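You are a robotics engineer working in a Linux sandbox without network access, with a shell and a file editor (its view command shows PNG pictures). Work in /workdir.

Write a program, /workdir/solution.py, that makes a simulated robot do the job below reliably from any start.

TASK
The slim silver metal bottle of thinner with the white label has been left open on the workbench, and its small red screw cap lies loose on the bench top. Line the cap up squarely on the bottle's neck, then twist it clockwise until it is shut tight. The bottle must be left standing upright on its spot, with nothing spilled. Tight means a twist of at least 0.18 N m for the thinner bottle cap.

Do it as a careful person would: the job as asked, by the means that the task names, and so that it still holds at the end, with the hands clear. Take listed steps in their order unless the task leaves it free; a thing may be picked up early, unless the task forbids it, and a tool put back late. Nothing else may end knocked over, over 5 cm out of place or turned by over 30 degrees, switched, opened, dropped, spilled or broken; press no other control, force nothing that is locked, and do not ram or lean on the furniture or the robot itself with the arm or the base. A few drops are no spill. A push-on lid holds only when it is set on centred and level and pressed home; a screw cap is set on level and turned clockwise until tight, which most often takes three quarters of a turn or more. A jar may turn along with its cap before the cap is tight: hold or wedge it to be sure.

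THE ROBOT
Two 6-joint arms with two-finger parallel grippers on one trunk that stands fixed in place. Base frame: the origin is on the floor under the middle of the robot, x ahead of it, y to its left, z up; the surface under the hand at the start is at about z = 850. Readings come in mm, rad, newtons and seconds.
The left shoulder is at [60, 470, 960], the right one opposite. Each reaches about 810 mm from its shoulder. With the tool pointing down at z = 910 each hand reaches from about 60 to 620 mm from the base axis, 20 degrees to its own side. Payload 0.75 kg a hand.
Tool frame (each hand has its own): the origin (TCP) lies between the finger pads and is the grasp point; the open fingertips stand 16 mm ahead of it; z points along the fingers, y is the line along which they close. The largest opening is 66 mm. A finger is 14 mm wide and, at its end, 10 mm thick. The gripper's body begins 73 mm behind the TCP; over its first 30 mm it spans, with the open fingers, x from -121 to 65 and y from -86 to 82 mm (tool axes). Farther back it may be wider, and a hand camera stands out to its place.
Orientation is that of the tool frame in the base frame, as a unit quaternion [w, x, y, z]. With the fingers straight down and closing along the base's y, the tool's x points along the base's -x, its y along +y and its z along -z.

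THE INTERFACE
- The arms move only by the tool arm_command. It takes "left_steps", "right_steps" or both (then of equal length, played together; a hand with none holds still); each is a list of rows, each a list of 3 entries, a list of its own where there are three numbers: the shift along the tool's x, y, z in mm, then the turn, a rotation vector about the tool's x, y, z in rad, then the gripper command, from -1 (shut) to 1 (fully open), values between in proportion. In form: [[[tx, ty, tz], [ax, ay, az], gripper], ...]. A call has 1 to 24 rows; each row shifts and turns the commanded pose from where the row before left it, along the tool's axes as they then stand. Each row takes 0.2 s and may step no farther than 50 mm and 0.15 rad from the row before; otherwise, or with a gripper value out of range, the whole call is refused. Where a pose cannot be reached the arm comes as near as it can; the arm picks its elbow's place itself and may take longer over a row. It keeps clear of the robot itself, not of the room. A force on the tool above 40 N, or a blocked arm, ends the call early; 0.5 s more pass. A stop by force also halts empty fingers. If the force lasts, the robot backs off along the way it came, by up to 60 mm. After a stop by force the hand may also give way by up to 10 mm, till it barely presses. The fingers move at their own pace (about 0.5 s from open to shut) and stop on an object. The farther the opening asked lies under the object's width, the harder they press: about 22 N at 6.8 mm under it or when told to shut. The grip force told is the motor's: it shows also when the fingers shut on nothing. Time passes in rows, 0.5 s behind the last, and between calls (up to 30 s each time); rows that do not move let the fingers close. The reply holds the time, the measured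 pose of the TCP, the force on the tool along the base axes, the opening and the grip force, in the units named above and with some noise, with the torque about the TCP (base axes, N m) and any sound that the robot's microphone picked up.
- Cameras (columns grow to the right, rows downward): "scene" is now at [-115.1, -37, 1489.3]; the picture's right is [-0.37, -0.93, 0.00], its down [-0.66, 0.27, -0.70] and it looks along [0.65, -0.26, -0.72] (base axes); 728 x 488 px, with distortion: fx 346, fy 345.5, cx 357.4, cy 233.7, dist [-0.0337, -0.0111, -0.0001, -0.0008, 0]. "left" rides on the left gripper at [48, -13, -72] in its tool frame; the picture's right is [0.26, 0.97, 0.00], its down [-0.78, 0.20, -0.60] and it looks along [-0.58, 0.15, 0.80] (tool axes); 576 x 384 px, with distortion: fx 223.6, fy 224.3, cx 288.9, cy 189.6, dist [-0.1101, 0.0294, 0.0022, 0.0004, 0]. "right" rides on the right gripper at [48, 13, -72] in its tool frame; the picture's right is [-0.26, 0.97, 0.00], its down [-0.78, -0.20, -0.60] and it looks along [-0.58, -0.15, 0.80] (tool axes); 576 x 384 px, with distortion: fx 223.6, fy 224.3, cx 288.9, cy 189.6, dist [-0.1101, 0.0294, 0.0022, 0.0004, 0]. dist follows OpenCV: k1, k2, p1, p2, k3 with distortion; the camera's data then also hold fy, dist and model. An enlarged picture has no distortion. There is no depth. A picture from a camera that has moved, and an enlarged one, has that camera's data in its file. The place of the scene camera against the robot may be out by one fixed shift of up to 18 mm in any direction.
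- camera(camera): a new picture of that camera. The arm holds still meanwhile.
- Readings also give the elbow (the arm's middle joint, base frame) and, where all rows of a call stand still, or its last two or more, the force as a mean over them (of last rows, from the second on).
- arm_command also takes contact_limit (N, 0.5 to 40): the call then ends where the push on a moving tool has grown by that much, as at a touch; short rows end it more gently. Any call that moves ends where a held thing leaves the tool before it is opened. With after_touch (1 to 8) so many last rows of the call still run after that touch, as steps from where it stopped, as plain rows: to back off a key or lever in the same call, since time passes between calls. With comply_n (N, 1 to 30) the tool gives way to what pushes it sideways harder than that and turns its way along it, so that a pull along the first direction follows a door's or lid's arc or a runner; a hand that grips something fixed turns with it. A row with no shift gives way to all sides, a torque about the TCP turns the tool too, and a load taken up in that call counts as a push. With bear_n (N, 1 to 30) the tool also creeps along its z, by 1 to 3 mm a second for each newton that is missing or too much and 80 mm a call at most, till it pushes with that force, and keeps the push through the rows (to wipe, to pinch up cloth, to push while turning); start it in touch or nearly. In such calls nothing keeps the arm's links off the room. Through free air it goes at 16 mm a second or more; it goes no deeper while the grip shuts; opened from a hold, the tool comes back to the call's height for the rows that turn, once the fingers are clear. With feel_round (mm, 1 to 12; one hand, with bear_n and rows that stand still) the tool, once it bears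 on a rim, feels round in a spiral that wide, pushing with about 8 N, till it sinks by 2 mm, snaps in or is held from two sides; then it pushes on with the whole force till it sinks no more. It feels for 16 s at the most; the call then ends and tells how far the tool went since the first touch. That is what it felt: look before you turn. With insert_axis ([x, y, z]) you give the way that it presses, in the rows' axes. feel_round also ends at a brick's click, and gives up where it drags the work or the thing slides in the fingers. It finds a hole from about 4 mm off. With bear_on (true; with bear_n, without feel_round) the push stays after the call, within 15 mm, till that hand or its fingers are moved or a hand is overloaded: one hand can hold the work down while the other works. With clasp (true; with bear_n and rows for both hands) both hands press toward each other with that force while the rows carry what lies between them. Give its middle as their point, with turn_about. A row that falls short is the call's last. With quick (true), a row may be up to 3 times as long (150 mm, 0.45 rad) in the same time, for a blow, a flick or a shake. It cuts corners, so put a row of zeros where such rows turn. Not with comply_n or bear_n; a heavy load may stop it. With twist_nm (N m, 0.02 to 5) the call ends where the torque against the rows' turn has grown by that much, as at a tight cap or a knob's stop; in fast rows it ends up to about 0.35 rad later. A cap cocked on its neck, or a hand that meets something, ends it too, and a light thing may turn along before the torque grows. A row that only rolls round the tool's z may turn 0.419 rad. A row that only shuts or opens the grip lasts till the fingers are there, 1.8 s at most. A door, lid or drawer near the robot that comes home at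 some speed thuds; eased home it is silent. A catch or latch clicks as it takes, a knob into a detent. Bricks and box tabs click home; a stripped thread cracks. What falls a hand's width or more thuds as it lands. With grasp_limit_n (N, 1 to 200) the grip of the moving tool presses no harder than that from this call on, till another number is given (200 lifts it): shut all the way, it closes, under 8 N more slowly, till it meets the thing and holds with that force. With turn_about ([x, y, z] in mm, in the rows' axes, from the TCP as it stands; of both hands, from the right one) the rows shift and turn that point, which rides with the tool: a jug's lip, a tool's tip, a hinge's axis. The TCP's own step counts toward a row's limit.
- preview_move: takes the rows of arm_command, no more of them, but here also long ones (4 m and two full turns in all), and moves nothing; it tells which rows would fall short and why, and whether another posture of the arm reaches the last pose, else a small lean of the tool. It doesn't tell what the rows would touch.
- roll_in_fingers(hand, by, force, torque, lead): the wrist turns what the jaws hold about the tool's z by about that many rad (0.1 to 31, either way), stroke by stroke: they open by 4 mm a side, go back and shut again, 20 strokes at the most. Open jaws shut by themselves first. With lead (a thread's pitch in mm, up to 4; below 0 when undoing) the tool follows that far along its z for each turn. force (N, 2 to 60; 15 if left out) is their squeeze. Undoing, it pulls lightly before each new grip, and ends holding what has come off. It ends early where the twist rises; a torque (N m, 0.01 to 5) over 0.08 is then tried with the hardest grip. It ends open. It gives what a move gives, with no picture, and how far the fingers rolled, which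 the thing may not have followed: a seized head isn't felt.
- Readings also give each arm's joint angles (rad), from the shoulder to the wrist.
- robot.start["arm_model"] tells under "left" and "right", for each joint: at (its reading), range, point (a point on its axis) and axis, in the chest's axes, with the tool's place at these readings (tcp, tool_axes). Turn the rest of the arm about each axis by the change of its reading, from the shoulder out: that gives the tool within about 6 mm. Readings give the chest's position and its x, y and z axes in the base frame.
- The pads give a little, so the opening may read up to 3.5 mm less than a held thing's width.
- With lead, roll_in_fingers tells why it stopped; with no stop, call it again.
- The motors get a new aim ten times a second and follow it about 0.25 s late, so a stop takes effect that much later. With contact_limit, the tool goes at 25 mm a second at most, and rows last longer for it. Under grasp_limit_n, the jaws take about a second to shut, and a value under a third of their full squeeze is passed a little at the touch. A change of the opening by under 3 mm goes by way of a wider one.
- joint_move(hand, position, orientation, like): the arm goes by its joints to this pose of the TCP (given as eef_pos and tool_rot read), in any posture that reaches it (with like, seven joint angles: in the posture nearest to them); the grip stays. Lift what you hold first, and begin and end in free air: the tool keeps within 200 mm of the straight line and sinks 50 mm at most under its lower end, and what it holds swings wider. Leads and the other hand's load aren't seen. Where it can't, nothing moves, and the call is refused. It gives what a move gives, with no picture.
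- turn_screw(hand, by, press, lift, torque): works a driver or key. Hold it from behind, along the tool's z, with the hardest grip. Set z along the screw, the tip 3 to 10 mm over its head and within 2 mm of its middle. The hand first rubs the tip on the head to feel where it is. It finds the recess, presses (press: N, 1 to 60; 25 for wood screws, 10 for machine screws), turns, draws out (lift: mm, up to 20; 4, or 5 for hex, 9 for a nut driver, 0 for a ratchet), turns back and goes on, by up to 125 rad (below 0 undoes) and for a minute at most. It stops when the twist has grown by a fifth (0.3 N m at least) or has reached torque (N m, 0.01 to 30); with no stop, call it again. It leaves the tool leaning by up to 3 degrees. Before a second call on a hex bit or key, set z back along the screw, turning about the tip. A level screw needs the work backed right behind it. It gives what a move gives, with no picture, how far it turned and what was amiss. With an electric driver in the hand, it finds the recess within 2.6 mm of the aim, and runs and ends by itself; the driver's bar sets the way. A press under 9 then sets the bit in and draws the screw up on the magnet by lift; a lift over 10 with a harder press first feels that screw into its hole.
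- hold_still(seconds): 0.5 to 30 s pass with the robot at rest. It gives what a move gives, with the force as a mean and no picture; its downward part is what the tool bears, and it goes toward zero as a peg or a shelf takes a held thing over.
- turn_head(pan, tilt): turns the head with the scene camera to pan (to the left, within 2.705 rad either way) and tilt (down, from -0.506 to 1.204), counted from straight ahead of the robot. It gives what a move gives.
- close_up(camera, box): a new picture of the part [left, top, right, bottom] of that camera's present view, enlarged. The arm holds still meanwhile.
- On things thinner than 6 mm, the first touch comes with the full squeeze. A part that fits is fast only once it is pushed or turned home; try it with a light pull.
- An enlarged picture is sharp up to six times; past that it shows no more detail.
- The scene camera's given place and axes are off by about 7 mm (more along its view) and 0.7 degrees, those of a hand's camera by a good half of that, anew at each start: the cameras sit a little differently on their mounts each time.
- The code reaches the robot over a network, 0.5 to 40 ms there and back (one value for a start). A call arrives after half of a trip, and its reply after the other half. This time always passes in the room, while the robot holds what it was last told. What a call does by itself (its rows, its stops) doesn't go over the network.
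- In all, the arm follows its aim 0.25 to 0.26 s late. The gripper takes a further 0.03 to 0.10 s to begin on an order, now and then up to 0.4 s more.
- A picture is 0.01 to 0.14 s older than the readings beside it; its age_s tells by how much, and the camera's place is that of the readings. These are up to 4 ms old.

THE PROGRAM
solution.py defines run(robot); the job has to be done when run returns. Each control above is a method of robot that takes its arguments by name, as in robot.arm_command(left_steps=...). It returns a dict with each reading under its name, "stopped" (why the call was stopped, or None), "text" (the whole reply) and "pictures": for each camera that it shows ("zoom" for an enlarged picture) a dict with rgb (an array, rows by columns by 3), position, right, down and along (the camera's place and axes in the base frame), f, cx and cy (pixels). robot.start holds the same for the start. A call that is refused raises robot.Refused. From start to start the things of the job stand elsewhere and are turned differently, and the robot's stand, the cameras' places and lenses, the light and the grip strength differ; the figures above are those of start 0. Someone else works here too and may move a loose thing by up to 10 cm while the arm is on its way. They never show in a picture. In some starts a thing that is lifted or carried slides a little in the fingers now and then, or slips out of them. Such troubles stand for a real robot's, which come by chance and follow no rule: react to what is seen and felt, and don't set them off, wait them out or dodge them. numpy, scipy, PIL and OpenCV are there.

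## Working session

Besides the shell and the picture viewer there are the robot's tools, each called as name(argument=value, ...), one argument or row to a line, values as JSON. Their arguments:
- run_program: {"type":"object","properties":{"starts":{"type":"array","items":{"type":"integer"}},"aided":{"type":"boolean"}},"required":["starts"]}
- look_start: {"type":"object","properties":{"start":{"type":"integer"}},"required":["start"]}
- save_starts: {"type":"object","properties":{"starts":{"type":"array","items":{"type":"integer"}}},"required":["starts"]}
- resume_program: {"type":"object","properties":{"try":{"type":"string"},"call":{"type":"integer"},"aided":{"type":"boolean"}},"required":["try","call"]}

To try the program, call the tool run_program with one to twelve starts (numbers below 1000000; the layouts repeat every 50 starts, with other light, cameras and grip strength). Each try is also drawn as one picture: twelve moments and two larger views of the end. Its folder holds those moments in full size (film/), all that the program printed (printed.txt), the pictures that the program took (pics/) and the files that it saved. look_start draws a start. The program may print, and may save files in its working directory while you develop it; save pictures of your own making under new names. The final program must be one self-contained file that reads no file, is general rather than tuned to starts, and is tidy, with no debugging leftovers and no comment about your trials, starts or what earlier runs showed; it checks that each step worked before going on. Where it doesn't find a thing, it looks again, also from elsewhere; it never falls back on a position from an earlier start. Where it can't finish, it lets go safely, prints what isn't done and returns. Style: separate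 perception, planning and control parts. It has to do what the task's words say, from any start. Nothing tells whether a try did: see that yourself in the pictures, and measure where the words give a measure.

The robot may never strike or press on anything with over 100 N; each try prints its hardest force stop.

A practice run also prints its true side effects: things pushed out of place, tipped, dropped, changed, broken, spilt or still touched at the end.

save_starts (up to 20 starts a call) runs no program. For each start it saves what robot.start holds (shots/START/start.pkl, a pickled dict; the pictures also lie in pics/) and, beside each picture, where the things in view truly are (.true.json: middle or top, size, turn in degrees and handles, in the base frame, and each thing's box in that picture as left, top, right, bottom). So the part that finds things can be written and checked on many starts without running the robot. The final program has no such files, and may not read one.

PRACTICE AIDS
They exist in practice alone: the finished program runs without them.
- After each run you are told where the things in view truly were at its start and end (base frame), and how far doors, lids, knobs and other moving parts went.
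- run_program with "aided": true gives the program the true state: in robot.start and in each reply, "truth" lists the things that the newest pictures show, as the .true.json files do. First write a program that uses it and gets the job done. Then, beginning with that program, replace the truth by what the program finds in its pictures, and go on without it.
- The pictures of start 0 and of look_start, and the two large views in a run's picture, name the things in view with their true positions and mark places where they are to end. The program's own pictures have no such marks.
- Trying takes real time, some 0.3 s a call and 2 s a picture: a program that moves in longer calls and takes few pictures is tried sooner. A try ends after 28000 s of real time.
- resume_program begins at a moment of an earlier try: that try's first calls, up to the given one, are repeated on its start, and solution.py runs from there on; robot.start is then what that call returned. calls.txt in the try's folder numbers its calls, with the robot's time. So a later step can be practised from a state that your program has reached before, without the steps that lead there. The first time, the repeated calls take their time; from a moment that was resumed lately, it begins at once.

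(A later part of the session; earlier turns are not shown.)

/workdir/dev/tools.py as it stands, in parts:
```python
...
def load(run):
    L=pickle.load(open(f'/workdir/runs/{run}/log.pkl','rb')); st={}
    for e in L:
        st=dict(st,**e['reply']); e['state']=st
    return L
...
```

```bash
cd /workdir; cat src/25_fit.py src/30_models.py src/33_find.py
```

```text
class Lathe:
    """A solid of revolution about z. The profile runs as (radius, z) from the foot to the top."""

    def __init__(self, profile, creases=(), spacing=2.0):
        self.profile, self.creases, self.spacing = np.array(profile, float), creases, spacing
        self.radius = self.profile[:, 0].max()
        run = unit(np.diff(self.profile, axis=0))
        self.normals = np.vstack([[0, -1], np.stack([run[:, 1], -run[:, 0]], 1), [0, 1]])

    def hides(self, points, eye):
        """Whether the solid lies between the eye and each point."""
        r, z = self.profile.T
        samples = points[:, None] + unit(eye - points)[:, None] * np.arange(1.0, np.ptp(z) + self.radius, 1.5)[:, None]
        inside = np.hypot(samples[..., 0], samples[..., 1]) < np.interp(samples[..., 2], z, r) - 0.3
        return (inside & (samples[..., 2] > z[0] + 0.3) & (samples[..., 2] < z[-1] - 0.3)).any(1)

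    def outline(self, eye):
        """The edges that show from the eye, as points and the steps between them."""
        away, bearing = max(np.hypot(eye[0], eye[1]), 1e-6), np.arctan2(eye[1], eye[0])
        parts = []
        for k, (r, z) in enumerate(self.profile):
            points, steps = circle(r, z, self.spacing)
            below, above = [nr * (points[:, :2] @ eye[:2] / r - r) + nz * (eye[2] - z) > 0
                            for nr, nz in self.normals[k:k + 2]]
            keep = (below | above) if k in self.creases else (below != above)
            parts.append((points[keep], steps[keep]))
        for (r0, z0), (r1, z1), (nr, nz) in zip(self.profile, self.profile[1:], self.normals[1:]):
            cosine = (nr * r0 + nz * (z0 - eye[2])) / (nr * away)
            for phi in bearing + np.arccos(cosine) * np.array([-1, 1]) if abs(cosine) < 1 else ():
                ends = [[r * np.cos(phi), r * np.sin(phi), z] for r, z in ((r0, z0), (r1, z1))]
                parts.append(line(*ends, self.spacing))
        points, steps = map(np.vstack, zip(*parts))
        shown = ~self.hides(points, eye)
        return points[shown], steps[shown]


class Wires:
    """Edges that show from anywhere."""

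    def __init__(self, parts):
        self.edges = tuple(map(np.vstack, zip(*parts)))

    def outline(self, eye):
        return self.edges


class Group:
    """Shapes that belong together."""

    def __init__(self, *shapes):
        self.shapes = shapes

    def outline(self, eye):
        return tuple(map(np.vstack, zip(*(shape.outline(eye) for shape in self.shapes))))


def circle(radius, z, spacing):
    phi = np.linspace(0, 2 * np.pi, int(2 * np.pi * radius / spacing), endpoint=False)
    outward = np.stack([np.cos(phi), np.sin(phi), 0 * phi], 1)
    return radius * outward + z * UP, np.cross(UP, outward) * spacing


def line(a, b, spacing):
    way = np.subtract(b, a)
    count = max(1, int(np.linalg.norm(way) / spacing))
    return a + (np.arange(count)[:, None] + 0.5) / count * way, np.tile(way / count, (count, 1))


def sample(image, pixels):
    grid = pixels.reshape(len(pixels), -1, 2).astype(np.float32)
    values = cv2.remap(image, grid, None, cv2.INTER_LINEAR, borderMode=cv2.BORDER_REPLICATE)
    return values.reshape(pixels.shape[:-1] + (-1,))


def drawn(view, points, steps):
    """Pixels, normals and lengths in the picture of edge points. What cannot be seen has no length."""
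    pixels = view.project(points)
    along = (view.project(points + 0.05 * steps) - pixels) / 0.05 + 1e-9
    seen = view.shows(points, 3) & (sample(view.free, pixels)[..., 0] > 0.99)
    return pixels, unit(along)[..., ::-1] * [1, -1], np.linalg.norm(along, axis=-1) * seen


def agreement(field, pixels, normals):
    """How well the picture's edges run along the given ones, from -1 to 1."""
    nx, ny = normals[..., 0], normals[..., 1]
    return (sample(field, pixels) * np.stack([nx * nx - ny * ny, 2 * nx * ny], -1)).sum(-1)


def nearest_edges(view, pixels, normals, reach):
    """How far along each normal the best edge lies, and its contrast."""
    offsets = np.arange(-reach - 3, reach + 3.01, 0.5)
    along = (normals[:, ::-1] * [1, -1])[:, None, None] * np.arange(-2, 2.1)[:, None]
    strip = pixels[:, None, None] + normals[:, None, None] * offsets[:, None, None] + along
    profile = sample(view.tones, strip).mean(2)
    slope = np.linalg.norm(ndimage.gaussian_filter1d(profile, 1.6, axis=1, order=1, mode="nearest"), axis=2) * 2
    peak = (slope[:, 1:-1] >= slope[:, :-2]) & (slope[:, 1:-1] > slope[:, 2:]) & (np.abs(offsets[1:-1]) <= reach)
    merit = np.sqrt(slope[:, 1:-1]) * peak * np.exp(-(offsets[1:-1] / reach) ** 2)
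    best, rows = merit.argmax(1) + 1, np.arange(len(pixels))
    before, top, after = (slope[rows, best + k] for k in (-1, 0, 1))
    fine = np.clip(0.5 * (before - after) / np.minimum(before - 2 * top + after, -1e-6), -1, 1)
    return offsets[best] + 0.5 * fine, top * peak.any(1)


class Fit:
    """A shape's pose, fitted to the edges of a picture, from a guess that is good to shift mm and turn rad.

    support tells how well the outline agrees with the picture: about 0 by chance, 1 at best.
    """

    def __init__(self, view, shape, guess, shift, turn, reaches=(12, 8, 5, 3, 2, 2), start=None):
        self.view, self.shape, self.pose = view, shape, start or guess
        self.support = self.length = 0.0
        prior = 1.0 / np.r_[np.broadcast_to(shift, 3), np.broadcast_to(turn, 3)] ** 2
        for reach in reaches:
            points, pixels, normals, lengths = self._outline()
            if len(points) < 12:
                return
            slope = ((view.project(points[:, None] + 0.05 * np.eye(3)) - pixels[:, None]) * normals[:, None]).sum(2) / 0.05
            J = np.hstack([slope, np.cross(points - self.pose.p, slope)])
            offset, contrast = nearest_edges(view, pixels, normals, reach)
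            drift = np.r_[self.pose.p - guess.p, rotvec(self.pose.R @ guess.R.T)]
            trust, step = np.minimum(lengths / 3, 1) * contrast ** 2 / (contrast ** 2 + 0.02 ** 2), np.zeros(6)
            for scale in np.array([1.0, 0.6, 0.4, 0.3, 0.3]) * reach:
                weight = trust / (1 + ((offset - J @ step) / scale) ** 2) ** 2 / (1 + scale ** 2)
                step = np.linalg.solve(J.T @ (J * weight[:, None]) + np.diag(prior),
                                       J.T @ (weight * offset) - prior * drift)
            self.pose = Pose(self.pose.p + step[:3], rot(step[3:]) @ self.pose.R)
        points, pixels, normals, lengths = self._outline()
        if len(points) >= 12:
            self.length = lengths.sum()
            self.support = float(agreement(view.field(0.6), pixels, normals) @ lengths / self.length)

    def _outline(self):
        points, steps = self.shape.outline(self.pose.inverse().apply(self.view.pose.p))
        points = self.pose.apply(points)
        pixels, normals, lengths = drawn(self.view, points, steps @ self.pose.R.T)
        return [values[lengths > 0] for values in (points, pixels, normals, lengths)]


def even_outline(view, shape, pose, count=80):
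    """Outline points that lie evenly in the picture, as seen from the shape's origin along the base axes."""
    points, steps = (part @ pose.R.T for part in shape.outline(pose.inverse().apply(view.pose.p)))
    lengths = np.linalg.norm(view.project(pose.p + points + steps) - view.project(pose.p + points), axis=1)
    even = np.searchsorted(np.cumsum(lengths), np.linspace(0, lengths.sum(), count + 2)[1:-1])
    return points[even], steps[even]


def search(view, shape, guess, shift, turn, samples=10000):
    """The best fit of a shape whose pose is known only roughly, to shift mm and turn rad."""
    points, steps = even_outline(view, shape, guess)
    spread = np.r_[np.broadcast_to(shift, 3), np.broadcast_to(turn, 3)]
    random = np.random.default_rng(0)
    moves = random.normal(size=(samples, 6)) * spread
    for blur, keep, scatter in ((4.0, samples // 70, 0.2), (2.5, 40, 0.07), (1.5, 50, 0.0)):
        turns = rot(moves[:, 3:]).transpose(0, 2, 1)
        pixels, normals, lengths = drawn(view, points @ turns + (guess.p + moves[:, :3])[:, None], steps @ turns)
        scores = (agreement(view.field(blur), pixels, normals) * (lengths > 0)).mean(1)
        moves = moves[np.argsort(-scores)[:keep]]
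        if scatter:
            moves = np.repeat(moves, 25, 0) + random.normal(size=(25 * keep, 6)) * spread * scatter
    starts = [Pose(guess.p + move[:3], rot(move[3:]) @ guess.R) for move in moves[::10]]
    fits = [Fit(view, shape, guess, shift, turn, (6, 4, 3, 2, 2), start) for start in starts]
    return max(fits, key=lambda fit: fit.support * np.sqrt(fit.length))


BENCH_Z = 850.0
WORK_AREA = np.array([[170.0, -330.0], [650.0, 330.0]])
FULL_OPENING = 66.0
TIP_Z = 16.0
BOTTLE_HEIGHT = 140.0
CAP_HEIGHT = 12.0

# The bottle's origin is the middle of its mouth, the cap's the middle of its top.
BOTTLE = Lathe([(28.4, -140), (30, -138.4), (30, -40), (14.1, -15), (14.1, 0)], spacing=1.0)
MOUTH = Wires([circle(13.0, 0.0, 0.6)])
OPEN_BOTTLE = Group(BOTTLE, MOUTH)
LYING_CAP = Lathe([(16.45, -CAP_HEIGHT), (16.45, -1), (15.5, 0)], spacing=0.6)
LIFTED_CAP = Lathe([(16.45, -25), (16.45, -1), (15.5, 0)], spacing=0.6)


def finger_edges(opening):
    """The edges of both fingertips that a hand's camera sees against the background, in the tool frame."""
    parts = []
    for side in (-1, 1):
        near, far = (np.array([x, side * opening / 2, TIP_Z]) for x in (8.5, -1.1))
        back = near + [0, side * 1.74, 0]
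        far_way, back_way = np.array([-0.345, side * 0.091, -1]), np.array([0.203, side * 0.425, -1])
        parts += [line(near + 0.12 * (far - near), near + 0.88 * (far - near), 0.7),
                  line(far + far_way, far + 28 * far_way, 0.7), line(back + back_way, back + 22 * back_way, 0.7)]
    return Wires(parts)


def finger_hull(opening, side, margin=1.0):
    """Corners of a convex body that holds one finger, in the tool frame."""
    return np.array([[x, side * (opening / 2 + out), TIP_Z - back] for back in (-margin, 15, 35, 55)
                     for x in (-1.1 - 0.345 * back - margin, 8.5 + 0.203 * back + margin)
                     for out in (0.091 * back - margin, 1.74 + 0.425 * back + margin)])


def cap_hull(margin=1.0):
    """Corners of a convex body that holds the lifted cap."""
    return np.vstack([circle(LIFTED_CAP.radius + margin, z, 3.0)[0] for z in (margin, LIFTED_CAP.profile[0, 1] - margin)])


def in_work_area(points):
    return ((points[..., :2] > WORK_AREA[0]) & (points[..., :2] < WORK_AREA[1])).all(-1)


def redness(view):
    """How much redder than most of the picture each pixel is."""
    red, green, blue = cv2.GaussianBlur(view.rgb.astype(np.float32), (0, 0), 0.8).transpose(2, 0, 1)
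    share = (red - np.maximum(green, blue)) / (red + green + 30)
    return share - np.median(share)


def find_cap(view):
    """The pose of the cap that lies on the bench, or None."""
    red = redness(view)
    count, _, stats, middles = cv2.connectedComponentsWithStats(((red > 0.12) * view.free).astype(np.uint8))
    fits = []
    for area, middle in zip(stats[1:, cv2.CC_STAT_AREA], middles[1:]):
        top = view.on_plane(middle, BENCH_Z + 0.75 * CAP_HEIGHT) + 0.25 * CAP_HEIGHT * UP
        radius = view.focal[0] * LYING_CAP.radius / ((top - view.pose.p) @ view.pose.R[:, 2])
        if in_work_area(top) and 0.25 < area / (np.pi * radius ** 2) < 2.5:
            fit = search(view, LYING_CAP, upright(top), 4.0, 0.01, samples=3000)
            face = view.project(fit.pose.apply(np.vstack([circle(r, 0, 2.0)[0] for r in (5, 11)])))
            if fit.support > 0.55 and np.mean(sample(red, face) > 0.1) > 0.6:
                fits.append(fit)
    return max(fits, key=lambda fit: fit.support).pose if fits else None


def find_bottle(view):
    """The pose of the bottle that stands on the bench, or None."""
    cell, peaks = 60.0, []
    offsets = np.stack(np.meshgrid(np.arange(0, cell, 3.0), np.arange(0, cell, 3.0), [0.0]), -1).reshape(-1, 3)
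    for x in np.arange(*WORK_AREA[:, 0], cell):
        for y in np.arange(*WORK_AREA[:, 1], cell):
            places = offsets + [x, y, BENCH_Z + BOTTLE_HEIGHT]
            if view.shows(places).any():
                points, steps = even_outline(view, OPEN_BOTTLE, upright(places.mean(0)))
                pixels, normals, lengths = drawn(view, places[:, None] + points, steps)
                scores = (agreement(view.field(2.0), pixels, normals) * (lengths > 0)).mean(1)
                peaks.append((scores.max(), places[scores.argmax()]))
    peaks.sort(key=lambda peak: -peak[0])
    fits = [search(view, OPEN_BOTTLE, upright(place), 4.0, 0.015, samples=3000) for _, place in peaks[:3]]
    fits = [fit for fit in fits if fit.support > 0.4]
    return max(fits, key=lambda fit: fit.support * np.sqrt(fit.length)).pose if fits else None
```

```bash
cd /workdir; cat src/40_control.py src/90_rec.py; cat dev/tools.py dev/common.py dev/neck.py
```

```text
class Failure(Exception):
    """A step that did not work."""


class Rig:
    """The robot with its latest readings."""

    def __init__(self, robot):
        self.robot, self.state = robot, dict(robot.start)
        self.left, self.right = Arm(self, "left"), Arm(self, "right")

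    def call(self, name, **arguments):
        reply = getattr(self.robot, name)(**arguments)
        self.state.update(reply)
        return reply

    def view(self, camera):
        return View(self.call("camera", camera=camera)["pictures"][camera])

    def close_up(self, camera, box):
        return View(self.call("close_up", camera=camera, box=box)["pictures"]["zoom"])


class Arm:
    """One arm. Its joints sag and stick, so every command leads the wanted angles."""

    FRICTION = np.array([1.5, 15.0, 6.0, 1.0, 2.0, 2.0]) * 1e-3
    SMALLEST = np.array([1.0, 2.5, 2.0, 2.0, 2.0, 3.0]) * 1e-3

    def __init__(self, rig, side):
        self.rig, self.side = rig, side
        self.chain = Chain(rig.state, side)
        self.aim, self.grip = self.pose, 1.0
        self.sag, self.friction = np.array([0, -4e-3, -2e-3, 0, 0, 0]), self.FRICTION.copy()

    def reading(self, name):
        return np.array(self.rig.state[f"{self.side}_{name}"], float)

    @property
    def pose(self):
        w, x, y, z = self.reading("tool_rot")
        return Pose(self.reading("eef_pos"), Rotation.from_quat([x, y, z, w]).as_matrix())

    @property
    def opening(self):
        return float(self.reading("gripper_width"))

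    def joints(self, pose=None):
        return self.chain.inverse(pose or self.pose, self.reading("joint angles")[Chain.JOINTS])

    def play(self, poses, **options):
        """Command these poses, one a row. Returns why the arm stopped early, or None."""
        for first in range(0, len(poses), 24):
            rows = []
            for pose in poses[first:first + 24]:
                step = self.aim.inverse() @ pose
                rows.append([step.p.round(4).tolist(), rotvec(step.R).round(6).tolist(), self.grip])
                self.aim = pose
            reply = self.rig.call("arm_command", **{f"{self.side}_steps": rows}, **options)
            if reply["stopped"] or "approached as far as" in reply["text"]:
                self.aim = self.pose
                return reply["stopped"] or "out of reach"
        return None

    def follow(self, path, learn=True, **options):
        """Go through these poses, one a row. In free air, learn the leads from what is left over."""
        q, poses = self.joints(), []
        for pose in path:
            wanted = self.chain.inverse(pose, q)
            way = np.sign(wanted - q) * (np.abs(wanted - q) * len(path) > self.SMALLEST)
            poses.append(self.chain.forward(wanted + self.sag + way * self.friction)[0])
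            q = wanted
        stopped = self.play(poses, **options)
        if learn and not stopped:
            left_over = np.clip(q - self.joints(), -0.02, 0.02)
            self.sag += 0.45 * left_over * np.maximum(np.abs(way), self.FRICTION < 3e-3)
            self.friction = np.clip(self.friction + 0.3 * way * left_over, 0.5 * self.FRICTION, 1.5 * self.FRICTION)
        return stopped

    def move(self, target, step=25.0, turn=0.1, **options):
        """Go along a straight line, with rows of at most step mm and turn rad."""
        begin = self.pose
        count = int(max(1, np.ceil(np.linalg.norm(target.p - begin.p) / step),
                        np.ceil(np.linalg.norm(rotvec(begin.R.T @ target.R)) / turn)))
        return self.follow([begin.toward(target, k / count) for k in range(1, count + 1)], **options)

    def is_at(self, target, within, tilt):
        """Whether the readings lie within the given bounds, along the target's axes."""
        miss = target.inverse() @ self.pose
        return bool((np.abs(miss.p) <= within).all() and np.linalg.norm(rotvec(miss.R)) <= tilt)

    def settle(self, target, within, tilt=0.015, tries=12, **options):
        """Go to the target and correct till the readings are within the given bounds."""
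        for _ in range(tries):
            if self.is_at(target, within, tilt):
                break
            stopped = self.move(target, **options)
            if stopped:
                raise Failure(f"the {self.side} arm was stopped: {stopped}")
        return self.is_at(target, within, tilt)

    def relax(self):
        """Take the lead out of the joints, so that they rest where they are."""
        self.follow([self.pose], learn=False)

    def swing_to(self, target, like):
        """A long move by the joints, in free air."""
        x, y, z, w = Rotation.from_matrix(target.R).as_quat()
        reply = self.rig.call("joint_move", hand=self.side, position=target.p.tolist(),
                              orientation=[w, x, y, z], like=np.insert(like, 2, 0.0).tolist())
        self.aim = self.pose if reply["stopped"] else target
        return reply["stopped"]

    def set_opening(self, width, **options):
        self.grip = float(np.clip(2 * width / FULL_OPENING - 1, -1, 1))
        self.play([self.aim] * 2, **options)


import pickle, traceback
np.set_printoptions(precision=2, suppress=True, linewidth=200)
LOG = []
TAG = ['']
def tag(t): TAG[0] = t
class Recorder:
    def __init__(self, robot):
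        self._r = robot; self.start = robot.start; self.Refused = robot.Refused
        LOG.append(dict(tag='start', name='start', args={}, reply=robot.start))
    def __getattr__(self, name):
        f = getattr(self._r, name)
        def g(**kw):
            r = f(**kw)
            LOG.append(dict(tag=TAG[0], name=name, args=kw, reply=r))
            return r
        return g
def truth(rig, name):
    for t in rig.state.get('truth', []):
        if t['name'] == name: return t
_run = run
def run(robot):
    try:
        _run(Recorder(robot))
    finally:
        pickle.dump(LOG, open('log.pkl', 'wb'))
import pickle, glob, sys, json
for f in sorted(glob.glob('/workdir/src/[1-4]*.py')): exec(compile(open(f).read(),f,'exec'))
np.set_printoptions(precision=2, suppress=True, linewidth=200)
def load(run):
    L=pickle.load(open(f'/workdir/runs/{run}/log.pkl','rb')); st={}
    for e in L:
        st=dict(st,**e['reply']); e['state']=st
    return L
def pics(L,*tags):
    out=[]
    for e in L:
        if e['name'] in('camera','close_up') and (not tags or e['tag'] in tags):
            v=View(list(e['reply']['pictures'].values())[0]); v.e=e; v.tag=e['tag']; v.cam=e['args']['camera']; out.append(v)
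    return out
def tr(e,name):
    for t in e['state'].get('truth',[]):
        if t['name']==name: return t
def tool(e,side):
    s=e['state']; w,x,y,z=s[side+'_tool_rot']; return Pose(s[side+'_eef_pos'],Rotation.from_quat([x,y,z,w]).as_matrix())
def sheet(ims,name,cols=3,w=576,labels=None):
    h=w*2//3; o=[]
    for i,im in enumerate(ims):
        im=cv2.resize(np.ascontiguousarray(im[:,:,::-1]),(w,h),interpolation=cv2.INTER_AREA)
        if labels: cv2.putText(im,str(labels[i]),(4,16),0,0.5,(255,0,255),1,cv2.LINE_AA)
        o.append(im)
    while len(o)%cols: o.append(np.zeros_like(o[0]))
    cv2.imwrite(f'/workdir/view/{name}.jpg',np.vstack([np.hstack(o[i:i+cols]) for i in range(0,len(o),cols)]),[1,92])
def overlay(v,shape,pose,col=(0,255,0),im=None,k=2):
    if im is None: im=cv2.resize((v.rgb*(0.75+0.25*v.free[...,None])).astype(np.uint8),None,fx=k,fy=k,interpolation=cv2.INTER_CUBIC)
    P,T=shape.outline(pose.inverse().apply(v.pose.p)); px,n,l=drawn(v,pose.apply(P),T@pose.R.T)
    for u in px[l>0]: cv2.circle(im,tuple(np.round(((u+.5)*k-.5)*16).astype(int)),20,col,-1,cv2.LINE_AA,4)
    return im
def in_tool(v,T):
    v.pose=T.inverse()@v.pose; return v
I=Pose(np.zeros(3),np.eye(3))
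def mount_of(start,h):
    v=in_tool(View(start['pictures'][h]),tool({'state':start},h))
    f=search(v,finger_edges(66),I,3.5,0.005)
    return f.pose.inverse()@v.pose,f.support
def leads(L,side,lo=0,hi=999):
    ch=Chain(L[0]['reply'],side); aim=tool(L[0],side); q0=None
    for i,e in enumerate(L):
        if e['name']=='joint_move' and e['args']['hand']==side:
            w,x,y,z=e['args']['orientation']; aim=Pose(e['args']['position'],Rotation.from_quat([x,y,z,w]).as_matrix())
        elif side+'_steps' in e['args']:
            for p,w,g in e['args'][side+'_steps']: aim=aim@Pose(p,rot(w))
        else: continue
        if e['reply']['stopped']: aim=tool(e,side)
        seed=np.array(e['state'][side+'_joint angles'])[Chain.JOINTS]; q=ch.inverse(tool(e,side),seed); qc=ch.inverse(aim,seed)
        if lo<=i<=hi and q0 is not None: print(i,e['tag'],'moved',np.round(1000*(q-q0)).astype(int),'lead',np.round(1000*(qc-q)).astype(int),e['state'][side+'_ft_force'])
        q0=q
def corr_of(start,h):
    v=View(start['pictures'][h]); T=tool({'state':start},h)
    f=search(v,finger_edges(start[h+'_gripper_width']),T,3.5,0.005)
    return v.pose.inverse()@T@f.pose.inverse()@v.pose
def hand_pics(L,h,*tags):
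    c=corr_of(L[0]['reply'],h); vs=[v for v in pics(L,*tags) if v.cam==h]
    for v in vs: v.pose=v.pose@c; v.tool=tool(v.e,h); v.opening=v.e['state'][h+'_gripper_width']; [v.block(v.tool.apply(finger_hull(v.opening,s))) for s in (-1,1)]
    return vs
def upright(p): return Pose(p,np.eye(3))
def fs(f): return 'sup %.2f len %d p %s tilt %s'%(f.support,f.length,f.pose.p,np.degrees(f.pose.R[:2,2]))


def downward(yaw, up=UP): return swing(UP,up)@rot(UP*yaw)@np.diag([-1.,1,-1])
def upright(p): return Pose(p,np.eye(3))
def st(a,T,*w,**k):
    n=len(LOG); ok=a.settle(T,*w,**k); m=T.inverse()@a.pose; print(' settle',a.side,ok,len(LOG)-n,m.p,np.round(1000*rotvec(m.R)))
def show(name,f,arm):
    r=arm.pose.inverse()@f.pose
    print(name,'sup %.2f len %d'%(f.support,f.length),'p',f.pose.p,'tilt',np.degrees(f.pose.R[:2,2]),'in tool',r.p,np.degrees(r.R[:2,2]))
def tru(rig,cam='scene'):
    rig.view(cam)
    for t in rig.state.get('truth',[]):
        if 'thinner' in t['name']: print('   truth',{k:v for k,v in t.items() if k not in('box','size')})
def restore(robot,run,n):
    """Rig as it stood after call n of an earlier run (following its chain of resumes)."""
    Lg=pickle.load(open(f'/workdir/runs/{run}/log.pkl','rb'))[:n+1]
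    live=robot.start; robot.start=Lg[0]['reply']; rig=Rig(robot)
    for a in (rig.left,rig.right):
        a.eye=Eye(a); a.eye.calibrate(View(robot.start['pictures'][a.side]))
    for e in Lg[1:]:
        rig.state.update(e['reply'])
        for a in (rig.left,rig.right):
            if e['name']=='joint_move' and e['args']['hand']==a.side:
                w,x,y,z=e['args']['orientation']; a.aim=Pose(e['args']['position'],Rotation.from_quat([x,y,z,w]).as_matrix())
            elif a.side+'_steps' in e['args']:
                for p,w,g in e['args'][a.side+'_steps']: a.aim=a.aim@Pose(p,rot(w)); a.grip=g
            else: continue
            if e['reply']['stopped']: a.aim=a.pose
    LOG[:]=Lg
    return rig
def line_of(a): 
    s=a.rig.state; return 't %.1f p %s roll %.3f F %s T %s w %.1f g %.1f %s'%(s['t'],a.pose.p,a.reading('joint angles')[6],a.reading('ft_force'),a.reading('wrist_torque'),a.opening,a.reading('grip_force'),notes(s))
def notes(s): return ' | '.join(l for l in s['text'].split('\n') if not l.startswith(('t:','left_','right_','chest','head','left joints','right joints')))


FLIP=np.diag([-1.,1,-1])
def see(L,held,neck,first=False):
    tag('neck'); v=L.eye.look()
    c=L.pose@held
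    tag('neck_zoom'); z=L.eye.zoom((c.apply([0,0,-10])+neck.apply([0,0,-15]))/2,50)
    g=Fit(z,LIFTED_CAP,c,2,0.03,(16,12,8,5,3,2,2)); show('cap',g,L); z.block(g.pose.apply(cap_hull()))
    f=search(z,OPEN_BOTTLE,neck,10,0.04) if first else Fit(z,OPEN_BOTTLE,neck,2,0.02); show('neck',f,L)
    r=f.pose.inverse()@g.pose; print('   cap in neck',r.p,np.degrees(r.R[:2,2]))
    return L.pose.inverse()@g.pose,f.pose
def above(neck,held,h,side=0,yaw=0):
    Rr=downward(yaw,neck.R[:,2])
    Rr=swing(Rr@held.R[:,2],neck.R[:,2])@Rr
    return Pose(neck.apply([0,0,CAP_HEIGHT+h])+Rr@([-side,0,0]-held.p),Rr)
```

```bash
cd /workdir; cat dev/exp4.py dev/exp7.py; grep -n "class Eye" -A45 runs/015_start3/solution.py
```

```text
def downward(yaw, up=UP): return swing(UP,up)@rot(UP*yaw)@np.diag([-1.,1,-1])
def upright(p): return Pose(p,np.eye(3))
PITCH=np.radians(6); GH=76.
def bottle_grasp(arm,bottle,back=0.,lift=0.):
    up=bottle.R[:,2]; d=bottle.p-arm.chain.shoulder; z=unit(d-up*(d@up)); x=-up
    R=np.stack([x,np.cross(z,x),z],1)@rot([0,PITCH,0])
    return Pose(bottle.p+up*(GH+lift)+z*(5-back),R)
def st(a,T,*w,**k):
    n=len(LOG); ok=a.settle(T,*w,**k); m=T.inverse()@a.pose; print(' settle',a.side,ok,len(LOG)-n,m.p,np.round(1000*rotvec(m.R)))
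def show(name,f,arm):
    r=arm.pose.inverse()@f.pose
    print(name,'sup %.2f n %d'%(f.support,f.count),'p',f.pose.p,'tilt',np.degrees(f.pose.R[:2,2]),'in tool',r.p,r.R[:,2])
def tru(rig):
    rig.view('scene')
    for n in ('thinner bottle','thinner bottle cap'):
        t=truth(rig,n); print('   truth',n,t and (t['centre'],t['tilt'],t['yaw']))
def grasp_bottle(R,eye,bottle,backs):
    for back in backs:
        tag('mv'); st(R,bottle_grasp(R,bottle,back),(2.5,0.8,3),step=12)
        tag('r_look'); f=Fit([eye.look()],BOTTLE,bottle,4,0.02,hidden=eye.hidden); show('bottle',f,R); bottle=f.pose
    tag('grip'); R.relax(); R.set_opening(0); print('opening',R.opening,R.reading('grip_force'))
    tag('r_held'); f=Fit([eye.look()],BOTTLE,bottle,4,0.02,hidden=eye.hidden); show('held',f,R)
    return f.pose
def run(robot):
    rig=Rig(robot); L,R=rig.left,rig.right
    le,re=Eye(L),Eye(R)
    print(le.calibrate(View(robot.start['pictures']['left'])),re.calibrate(View(robot.start['pictures']['right'])))
    B=np.array(truth(rig,'thinner bottle')['centre'])-UP*70; C=np.array(truth(rig,'thinner bottle cap')['centre'])-UP*6
    L.move(Pose([260,330,1120],downward(0))); R.move(Pose([260,-370,1120],downward(0)))
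    rig.call('turn_head',pan=0.0,tilt=0.85)
    bottle=upright(B)
    T=bottle_grasp(R,bottle,110,70)
    q=R.chain.inverse(T,[R.joints()[0],0,2.2,0,-0.8,0]); tag('swing'); print(R.swing_to(T,q))
    st(R,bottle_grasp(R,bottle,110,20),4,0.03)
    tag('r_look'); f=search(re.look(),BOTTLE,bottle,12,0.05,re.hidden,pivot=UP*80); show('bottle',f,R); bottle=f.pose
    bottle=grasp_bottle(R,re,bottle,(65,35,0)); home=R.pose
    tru(rig)
    # cap
    cap=upright(C); d=B-C; yaw=np.arctan2(d[1],d[0])+np.pi; yaw=(yaw+np.pi)%(2*np.pi)-np.pi
    print('yaw',yaw)
    def over(cap,h): 
        Rr=downward(yaw,cap.R[:,2]); return Pose(cap.p+Rr@[-1,0,-(TIP_Z+h)],Rr)
    tag('mv'); print(L.move(over(cap,150))); st(L,over(cap,60),3,0.03)
    tag('l_look'); f=search(le.look(),CAP,cap,10,0.005,le.hidden); show('cap',f,L); cap=upright(f.pose.p)
    for h in (25,8):
        tag('mv'); st(L,over(cap,h),(0.8,0.8,1.5),step=12)
        tag('l_look'); f=Fit([le.look()],CAP,cap,4,0.005,hidden=le.hidden); show('cap',f,L)
        tag('l_zoom'); z=le.zoom(f.pose.p,30); g=Fit([z],CAP,f.pose,3,0.05,hidden=le.hidden); show('capz',g,L); cap=upright(g.pose.p)
    tag('mv'); st(L,over(cap,2),(0.8,0.8,1.0),step=5); L.relax()
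    tag('grip'); L.set_opening(0); print('opening',L.opening,L.reading('grip_force'))
    tag('l_zoom'); z=le.zoom(cap.p,30); g=Fit([z],CAP,cap,3,0.05,hidden=le.hidden); show('cap gripped',g,L); held=L.pose.inverse()@g.pose
    tag('mv'); L.move(L.pose.shifted(UP*30),step=10); L.move(Pose([280,260,1050],downward(0)))
    tag('l_held'); le.look(); z=le.zoom((L.pose@held).p,30); g=Fit([z],CAP,L.pose@held,3,0.05,hidden=le.hidden); show('cap held',g,L); held=L.pose.inverse()@g.pose
    print('opening',L.opening); tru(rig)
    # carry
    x=min(B[0],360); W=np.array([x,470-np.sqrt(490**2-(x-60)**2),0]); W[2]=B[2]
    sh=R.chain.shoulder; az=lambda p: np.arctan2(p[1]-sh[1],p[0]-sh[0])
    there=Pose(W,rot(UP*(az(W)-az(B))))@upright(B).inverse()@home
    tag('carry'); st(R,home.shifted(UP*20),4,0.02,step=6); tru(rig)
    tag('carry'); st(R,there.shifted(UP*20),4,0.02,step=15); tru(rig)
    for h in (10,5,0,-4,-8):
        tag('lower'); R.move(there.shifted(UP*h),step=4,learn=False); print(h,R.pose.p-there.p,R.reading('ft_force'))
    tru(rig)
    R.relax(); bottle=R.pose@home.inverse()@bottle
    tag('r_held'); f=Fit([re.look()],BOTTLE,bottle,4,0.02,hidden=re.hidden); show('held',f,R)
    R.set_opening(66); tru(rig)
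    tag('r_look'); f=Fit([re.look()],BOTTLE,f.pose,4,0.03,hidden=re.hidden); show('free',f,R)
    bottle=grasp_bottle(R,re,f.pose,(0,)); tru(rig)
    # neck
    neck=upright(W)
    def above(neck,h,side=0,yaw=0):
        Rr=downward(yaw,neck.R[:,2]); return Pose(neck.apply([0,0,BOTTLE_HEIGHT+h])+Rr@[-side,0,0],Rr)@Pose(-held.p,np.eye(3))
    for h,side in ((35,15),(15,20),(15,0),(5,0)):
        tag('mv'); st(L,above(neck,h,side),(0.6,0.6,1.5),step=15)
        hid=lambda v,P: le.hidden(v,P)|CAP.hides((L.pose@held).inverse().apply(P),(L.pose@held).inverse().apply(v.pose.p),1.0)
        tag('neck'); v=le.look()
        f=search(v,BOTTLE,neck,10,0.03,hid,pivot=UP*130) if h==35 else Fit([v],BOTTLE,neck,3,0.02,hidden=hid); show('neck',f,L)
        tag('neck_zoom'); z=le.zoom(f.pose.apply([0,0,125]),40); f=Fit([z,v],BOTTLE,f.pose,3,0.02,hidden=hid); show('neckz',f,L); neck=f.pose
        print('mouth',neck.apply([0,0,140]))
        tru(rig)
    tag('r_neck'); re.look()
    tag('scene_neck'); rig.close_up('scene',rig.view('scene').box_around(W+UP*130,70))
    pickle.dump(dict(held=(held.p,held.R),neck=(neck.p,neck.R),lc=(le.correction.p,le.correction.R),rc=(re.correction.p,re.correction.R),
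      L=(L.aim.p,L.aim.R,L.sag,L.friction),R=(R.aim.p,R.aim.R,R.sag,R.friction),state={k:v for k,v in rig.state.items() if k!='pictures'}),open('state.pkl','wb'))
def trial(OFF,TILT,robot):
    rig=restore(robot,'012_start3',92); L,R=rig.left,rig.right
    held=Pose([0,0.8,10.8],FLIP); neck=Pose([333,70.1,991.],swing(UP,[0.053,0.023,1]))
    held,neck=see(L,held,neck)
    aim=neck@Pose([0,OFF,0],rot([np.radians(TILT),0,0]))
    st(L,above(aim,held,11,0,1.6),(0.6,0.6,1.5),turn=0.14)
    held,neck=see(L,held,neck); aim=neck@Pose([0,OFF,0],rot([np.radians(TILT),0,0]))
    st(L,above(aim,held,9,0,1.6),(0.5,0.5,1.5))
    for h in (4,0):
        tag('lower'); L.move(above(aim,held,h,0,1.6),step=3,learn=False); print(h,line_of(L))
    held,n2=see(L,held,neck); tru(rig)
    th=0
    while th<5.4:
        tq=-L.reading('wrist_torque')@L.pose.R[:,2]
        d=0.3 if tq<0.14 else 0.06
        r=L.follow([above(aim,held,-0.6*(th+d*i/3),0,1.6-th-d*i/3) for i in (1,2,3)],learn=False); th+=d
        tq=-L.reading('wrist_torque')@L.pose.R[:,2]
        print('%.2f tq %.2f R %.2f z %.1f'%(th,tq,R.reading('wrist_torque')[2],L.pose.p[2]),L.reading('ft_force'),notes(rig.state))
        if r or tq>0.45: break
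    held,n2=see(L,held,neck); tru(rig)
    L.relax(); L.set_opening(48); tru(rig)
364:class Eye:
365-    """A hand's camera, whose place on the hand is measured against the fingertips."""
366-
367-    def __init__(self, arm):
368-        self.arm, self.correction = arm, Pose(np.zeros(3), np.eye(3))
369-
370-    def calibrate(self, view):
371-        tool = self.arm.pose
372-        fit = search(view, finger_edges(self.arm.opening), tool, 3.5, 0.005)
373-        self.correction = view.pose.inverse() @ tool @ fit.pose.inverse() @ view.pose
374-        return fit.support
375-
376-    def look(self):
377-        self.whole = self._corrected(self.arm.rig.view(self.arm.side))
378-        return self.whole
379-
380-    def zoom(self, point, radius):
381-        return self._corrected(self.arm.rig.close_up(self.arm.side, self.whole.box_around(point, radius)))
382-
383-    def _corrected(self, view):
384-        view.pose = view.pose @ self.correction
385-        for side in (-1, 1):
386-            view.block(self.arm.pose.apply(finger_hull(self.arm.opening, side)))
387-        return view
388-
389-
390-class Failure(Exception):
391-    """A step that did not work."""
392-
393-
394-class Rig:
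395-    """The robot with its latest readings."""
396-
397-    def __init__(self, robot):
398-        self.robot, self.state = robot, dict(robot.start)
399-        self.left, self.right = Arm(self, "left"), Arm(self, "right")
400-
401-    def call(self, name, **arguments):
402-        reply = getattr(self.robot, name)(**arguments)
403-        self.state.update(reply)
404-        return reply
405-
406-    def view(self, camera):
407-        return View(self.call("camera", camera=camera)["pictures"][camera])
408-
409-    def close_up(self, camera, box):
```

View /workdir/start0/pics/000_scene.png

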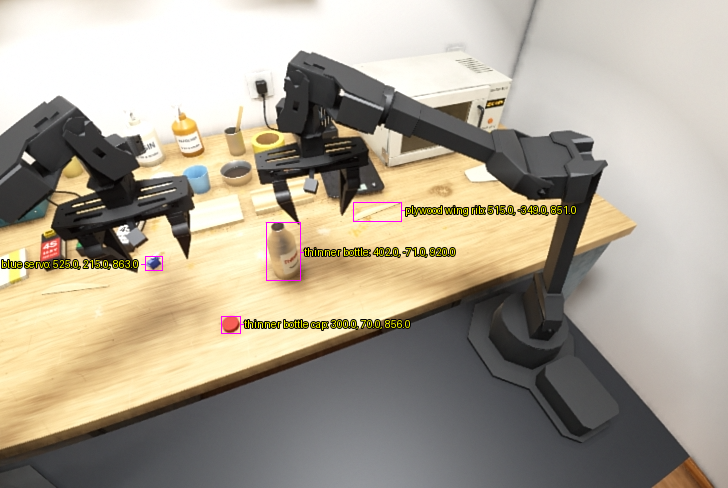

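```bash
cd /workdir; ls runs/011_start3 runs/015_start3 runs/015_start3/film; cat runs/011_start3/printed.txt | cut -c1-220; python3 - <<'E'
import pickle,json,glob,numpy as np
for s in range(50):
    t=json.load(open(f'shots/{s}/pics/000_scene.true.json')) if glob.glob(f'shots/{s}/pics/000_scene.true.json') else None
    if s==0: print(t)
E
```

```text
runs/011_start3:
calls.txt
film
film.png
log.pkl
pics
printed.txt
solution.py

runs/015_start3:
calls.txt
film
film.png
log.pkl
pics
printed.txt
solution.py

runs/015_start3/film:
00_83s.png
01_83s.png
02_90s.png
03_95s.png
04_100s.png
05_104s.png
06_110s.png
07_116s.png
08_122s.png
09_126s.png
10_128s.png
11_128s.png
0.9918283749784746 0.9722330656094164
None
 settle right True 1 [3.51 2.11 1.01] [-9. 18.  2.]
bottle sup 0.82 n 196 p [ 323.28 -112.68  837.1 ] tilt [0.5 2.1] in tool [ 91.29  13.34 120.31] [-1.    0.02 -0.09]
 settle right True 3 [0.06 0.74 0.44] [-5. -1.  1.]
bottle sup 0.73 n 244 p [ 325.36 -112.95  840.24] tilt [0.2  1.62] in tool [66.09 -2.97 67.67] [-0.99  0.   -0.11]
 settle right True 1 [0.34 0.31 0.1 ] [0. 0. 2.]
bottle sup 0.74 n 226 p [ 327.24 -113.34  841.21] tilt [-0.14  1.68] in tool [71.06 -2.19 38.37] [-0.99  0.01 -0.11]
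 settle right True 3 [ 1.68  0.46 -0.11] [3. 6. 1.]
bottle sup 0.73 n 198 p [ 328.37 -115.79  842.44] tilt [-0.26  2.02] in tool [73.39 -2.91  2.1 ] [-0.99  0.01 -0.11]
opening 59.2 32.2
held sup 0.72 n 189 p [ 327.43 -115.75  842.81] tilt [-0.22  2.66] in tool [74.6  -1.84  1.11] [-1.    0.01 -0.09]
   truth thinner bottle ([333.0, -125.0, 920.0], 1, 17.0)
   truth thinner bottle cap ([300.0, 70.0, 856.0], 0, -90.0)
yaw 1.7425564781230998
None
 settle left True 1 [1.4  1.19 0.9 ] [ 0. -6.  0.]
cap sup 0.95 n 177 p [296.1   70.67 849.45] tilt [0.02 0.  ] in tool [-1.3   2.58 75.66] [-0.01 -0.   -1.  ]
 settle left True 2 [ 0.67 -0.06 -0.65] [1. 4. 3.]
cap sup 0.93 n 177 p [298.21  72.01 850.79] tilt [0.07 0.04] in tool [-0.81 -2.21 40.31] [ 0. -0. -1.]
capz sup 0.91 n 177 p [297.56  71.94 850.61] tilt [2.6  1.52] in tool [-0.86 -1.56 40.49] [-0.01 -0.05 -1.  ]
 settle left True 2 [ 0.01  0.1  -0.39] [ 1.  2. -2.]
cap sup 0.88 n 177 p [298.96  72.09 850.99] tilt [0.09 0.03] in tool [ 1.05 -1.47 24.02] [ 0. -0. -1.]
capz sup 0.89 n 177 p [298.42  72.05 850.73] tilt [2.44 0.95] in tool [ 0.99 -0.92 24.27] [-0.01 -0.05 -1.  ]
 settle left True 1 [-0.06  0.54 -0.67] [-2. -6. -2.]
opening 31.7 32.1
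cap gripped sup 0.94 n 114 p [297.91  70.74 851.86] tilt [ 2.09 -0.59] in tool [ 1.51  0.4  17.74] [ 0.02 -0.03 -1.  ]
cap held sup 0.86 n 113 p [ 279.48  261.41 1034.88] tilt [ 3.2  -0.91] in tool [-0.17  1.06 18.5 ] [-0.06 -0.03 -1.  ]
opening 31.7
   truth thinner bottle ([333.0, -125.0, 920.0], 1, 17.0)
   truth thinner bottle cap ([282.0, 261.0, 1042.0], 3, 171.0)
 settle right True 1 [2.11 0.14 0.07] [-1.  6.  1.]
   truth thinner bottle ([333.0, -125.0, 938.0], 1, 17.0)
   truth thinner bottle cap ([282.0, 261.0, 1042.0], 3, 171.0)
 settle right True 1 [ 2.84 -0.14 -3.22] [-1.  2. -2.]
   truth thinner bottle ([332.0, 64.0, 937.0], 2, 33.0)
   truth thinner bottle cap ([282.0, 261.0, 1043.0], 3, 171.0)
10 [0.35 0.51 8.7 ] [-4.7 -9.9  4.5]
5 [-0.35 -0.59  1.6 ] [1.4 1.9 5.7]
0 [0.45 0.81 1.4 ] [ -6.  -10.9   5.7]
-4 [0.15 0.71 1.1 ] [0.3 1.2 9.6]
-8 [-0.05  1.31  0.8 ] [-5.4 -8.7 10.9]
   truth thinner bottle ([334.0, 68.0, 920.0], 0, 34.0)
   truth thinner bottle cap ([282.0, 261.0, 1044.0], 3, 171.0)
held sup 0.69 n 186 p [326.76  75.43 842.91] tilt [-1.06  2.42] in tool [75.05 -1.2   1.45] [-1.    0.   -0.08]
   truth thinner bottle ([333.0, 68.0, 920.0], 0, 34.0)
   truth thinner bottle cap ([282.0, 261.0, 1044.0], 3, 171.0)
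free sup 0.67 n 194 p [326.75  75.42 842.68] tilt [-1.4   2.32] in tool [75.6  -1.08  1.32] [-1.    0.01 -0.08]
 settle right True 3 [1.06 0.18 0.08] [-3.  3. -3.]
bottle sup 0.71 n 194 p [326.91  75.33 843.03] tilt [-1.46  2.34] in tool [74.7  -0.13  3.09] [-0.99 -0.   -0.11]
opening 58.3 32.2
held sup 0.72 n 184 p [327.27  74.94 843.1 ] tilt [-1.39  2.48] in tool [75.36 -0.97  2.42] [-0.99 -0.   -0.1 ]
   truth thinner bottle ([334.0, 68.0, 920.0], 0, 34.0)
   truth thinner bottle cap ([282.0, 261.0, 1044.0], 3, 171.0)
 settle left True 6 [ 0.23 -0.1   0.8 ] [-4.  0.  2.]
neck sup 0.61 n 338 p [315.34  45.85 844.83] tilt [4.41 3.5 ] in tool [ 33.22 -17.61 197.8 ] [-0.08  0.07 -0.99]
neckz sup 0.42 n 676 p [315.05  46.87 846.62] tilt [4.37 3.11] in tool [ 33.52 -16.58 196.01] [-0.08  0.06 -1.  ]
mouth [325.72  54.47 986.01]
   truth thinner bottle ([334.0, 68.0, 920.0], 0, 34.0)
   truth thinner bottle cap ([349.0, 59.0, 1029.0], 2, 172.0)
 settle left True 5 [-0.1  -0.15  0.52] [-2.  2. -0.]
neck sup 0.36 n 175 p [313.68  47.96 844.27] tilt [4.05 2.33] in tool [ 20.81   2.03 175.42] [ 0.01 -0.01 -1.  ]
neckz sup 0.35 n 354 p [313.    46.91 840.49] tilt [4.41 2.8 ] in tool [ 21.19   1.18 179.29] [ 0. -0. -1.]
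mouth [323.77  53.75 979.91]
   truth thinner bottle ([334.0, 68.0, 920.0], 0, 34.0)
   truth thinner bottle cap ([347.0, 52.0, 999.0], 3, 171.0)
 settle left True 3 [-0.04  0.53 -1.09] [ 1. -3.  0.]
neck sup 0.66 n 256 p [309.36  50.51 843.33] tilt [4.38 0.76] in tool [  4.24   4.19 171.86] [-0.   -0.04 -1.  ]
neckz sup 0.55 n 514 p [309.14  51.51 843.29] tilt [4.47 0.28] in tool [  4.45   5.19 171.87] [-0.   -0.05 -1.  ]
mouth [320.06  52.19 982.86]
   truth thinner bottle ([335.0, 67.0, 920.0], 0, 33.0)
   truth thinner bottle cap ([325.0, 51.0, 997.0], 3, 171.0)
Traceback (most recent call last):
  File "solution.py", line 590, in run
    _run(Recorder(robot))
    ~~~~^^^^^^^^^^^^^^^^^
  File "solution.py", line 555, in run
    tag('mv'); st(L,above(neck,h,side),(0.6,0.6,1.5),step=15)
               ~~^^^^^^^^^^^^^^^^^^^^^^^^^^^^^^^^^^^^^^^^^^^^
  File "solution.py", line 490, in st
    n=len(LOG); ok=a.settle(T,*w,**k); m=T.inverse()@a.pose; print(' settle',a.side,ok,len(LOG)-n,m.p,np.round(1000*rotvec(m.R)))
                   ~~~~~~~~^^^^^^^^^^
  File "solution.py", line 462, in settle
    raise Failure(f"the {self.side} arm was stopped: {stopped}")
<run_path>.Failure: the left arm was stopped: stopped in row 1 (left hand): the force on the tool passed its limit at 40 N (the readings are from after the stop); the commanded pose is now the measured one
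{'time_s': 0.0, 'things': [{'name': 'thinner bottle', 'centre': [402.0, -71.0, 920.0], 'size': [60.0, 60.0, 140.0], 'yaw': -44.0, 'tilt': 0, 'foot_top_z': [850.0, 990.0], 'box': [266, 222, 300, 280]}, {'name': 'thinner bottle cap', 'centre': [300.0, 70.0, 856.0], 'size': [33.0, 33.0, 12.0], 'yaw': -90.0, 'tilt': 0, 'foot_top_z': [850.0, 862.0], 'box': [221, 316, 240, 333]}, {'name': 'blue servo', 'centre': [525.0, 215.0, 863.0], 'size': [32.0, 12.0, 27.0], 'yaw': -55.0, 'tilt': 0, 'foot_top_z': [850.0, 877.0], 'box': [145, 256, 162, 270]}, {'name': 'plywood wing rib', 'centre': [515.0, -349.0, 851.0], 'size': [150.0, 21.0, 3.0], 'yaw': -82.0, 'tilt': 0, 'foot_top_z': [850.0, 853.0], 'box': [353, 202, 401, 221]}]}
```

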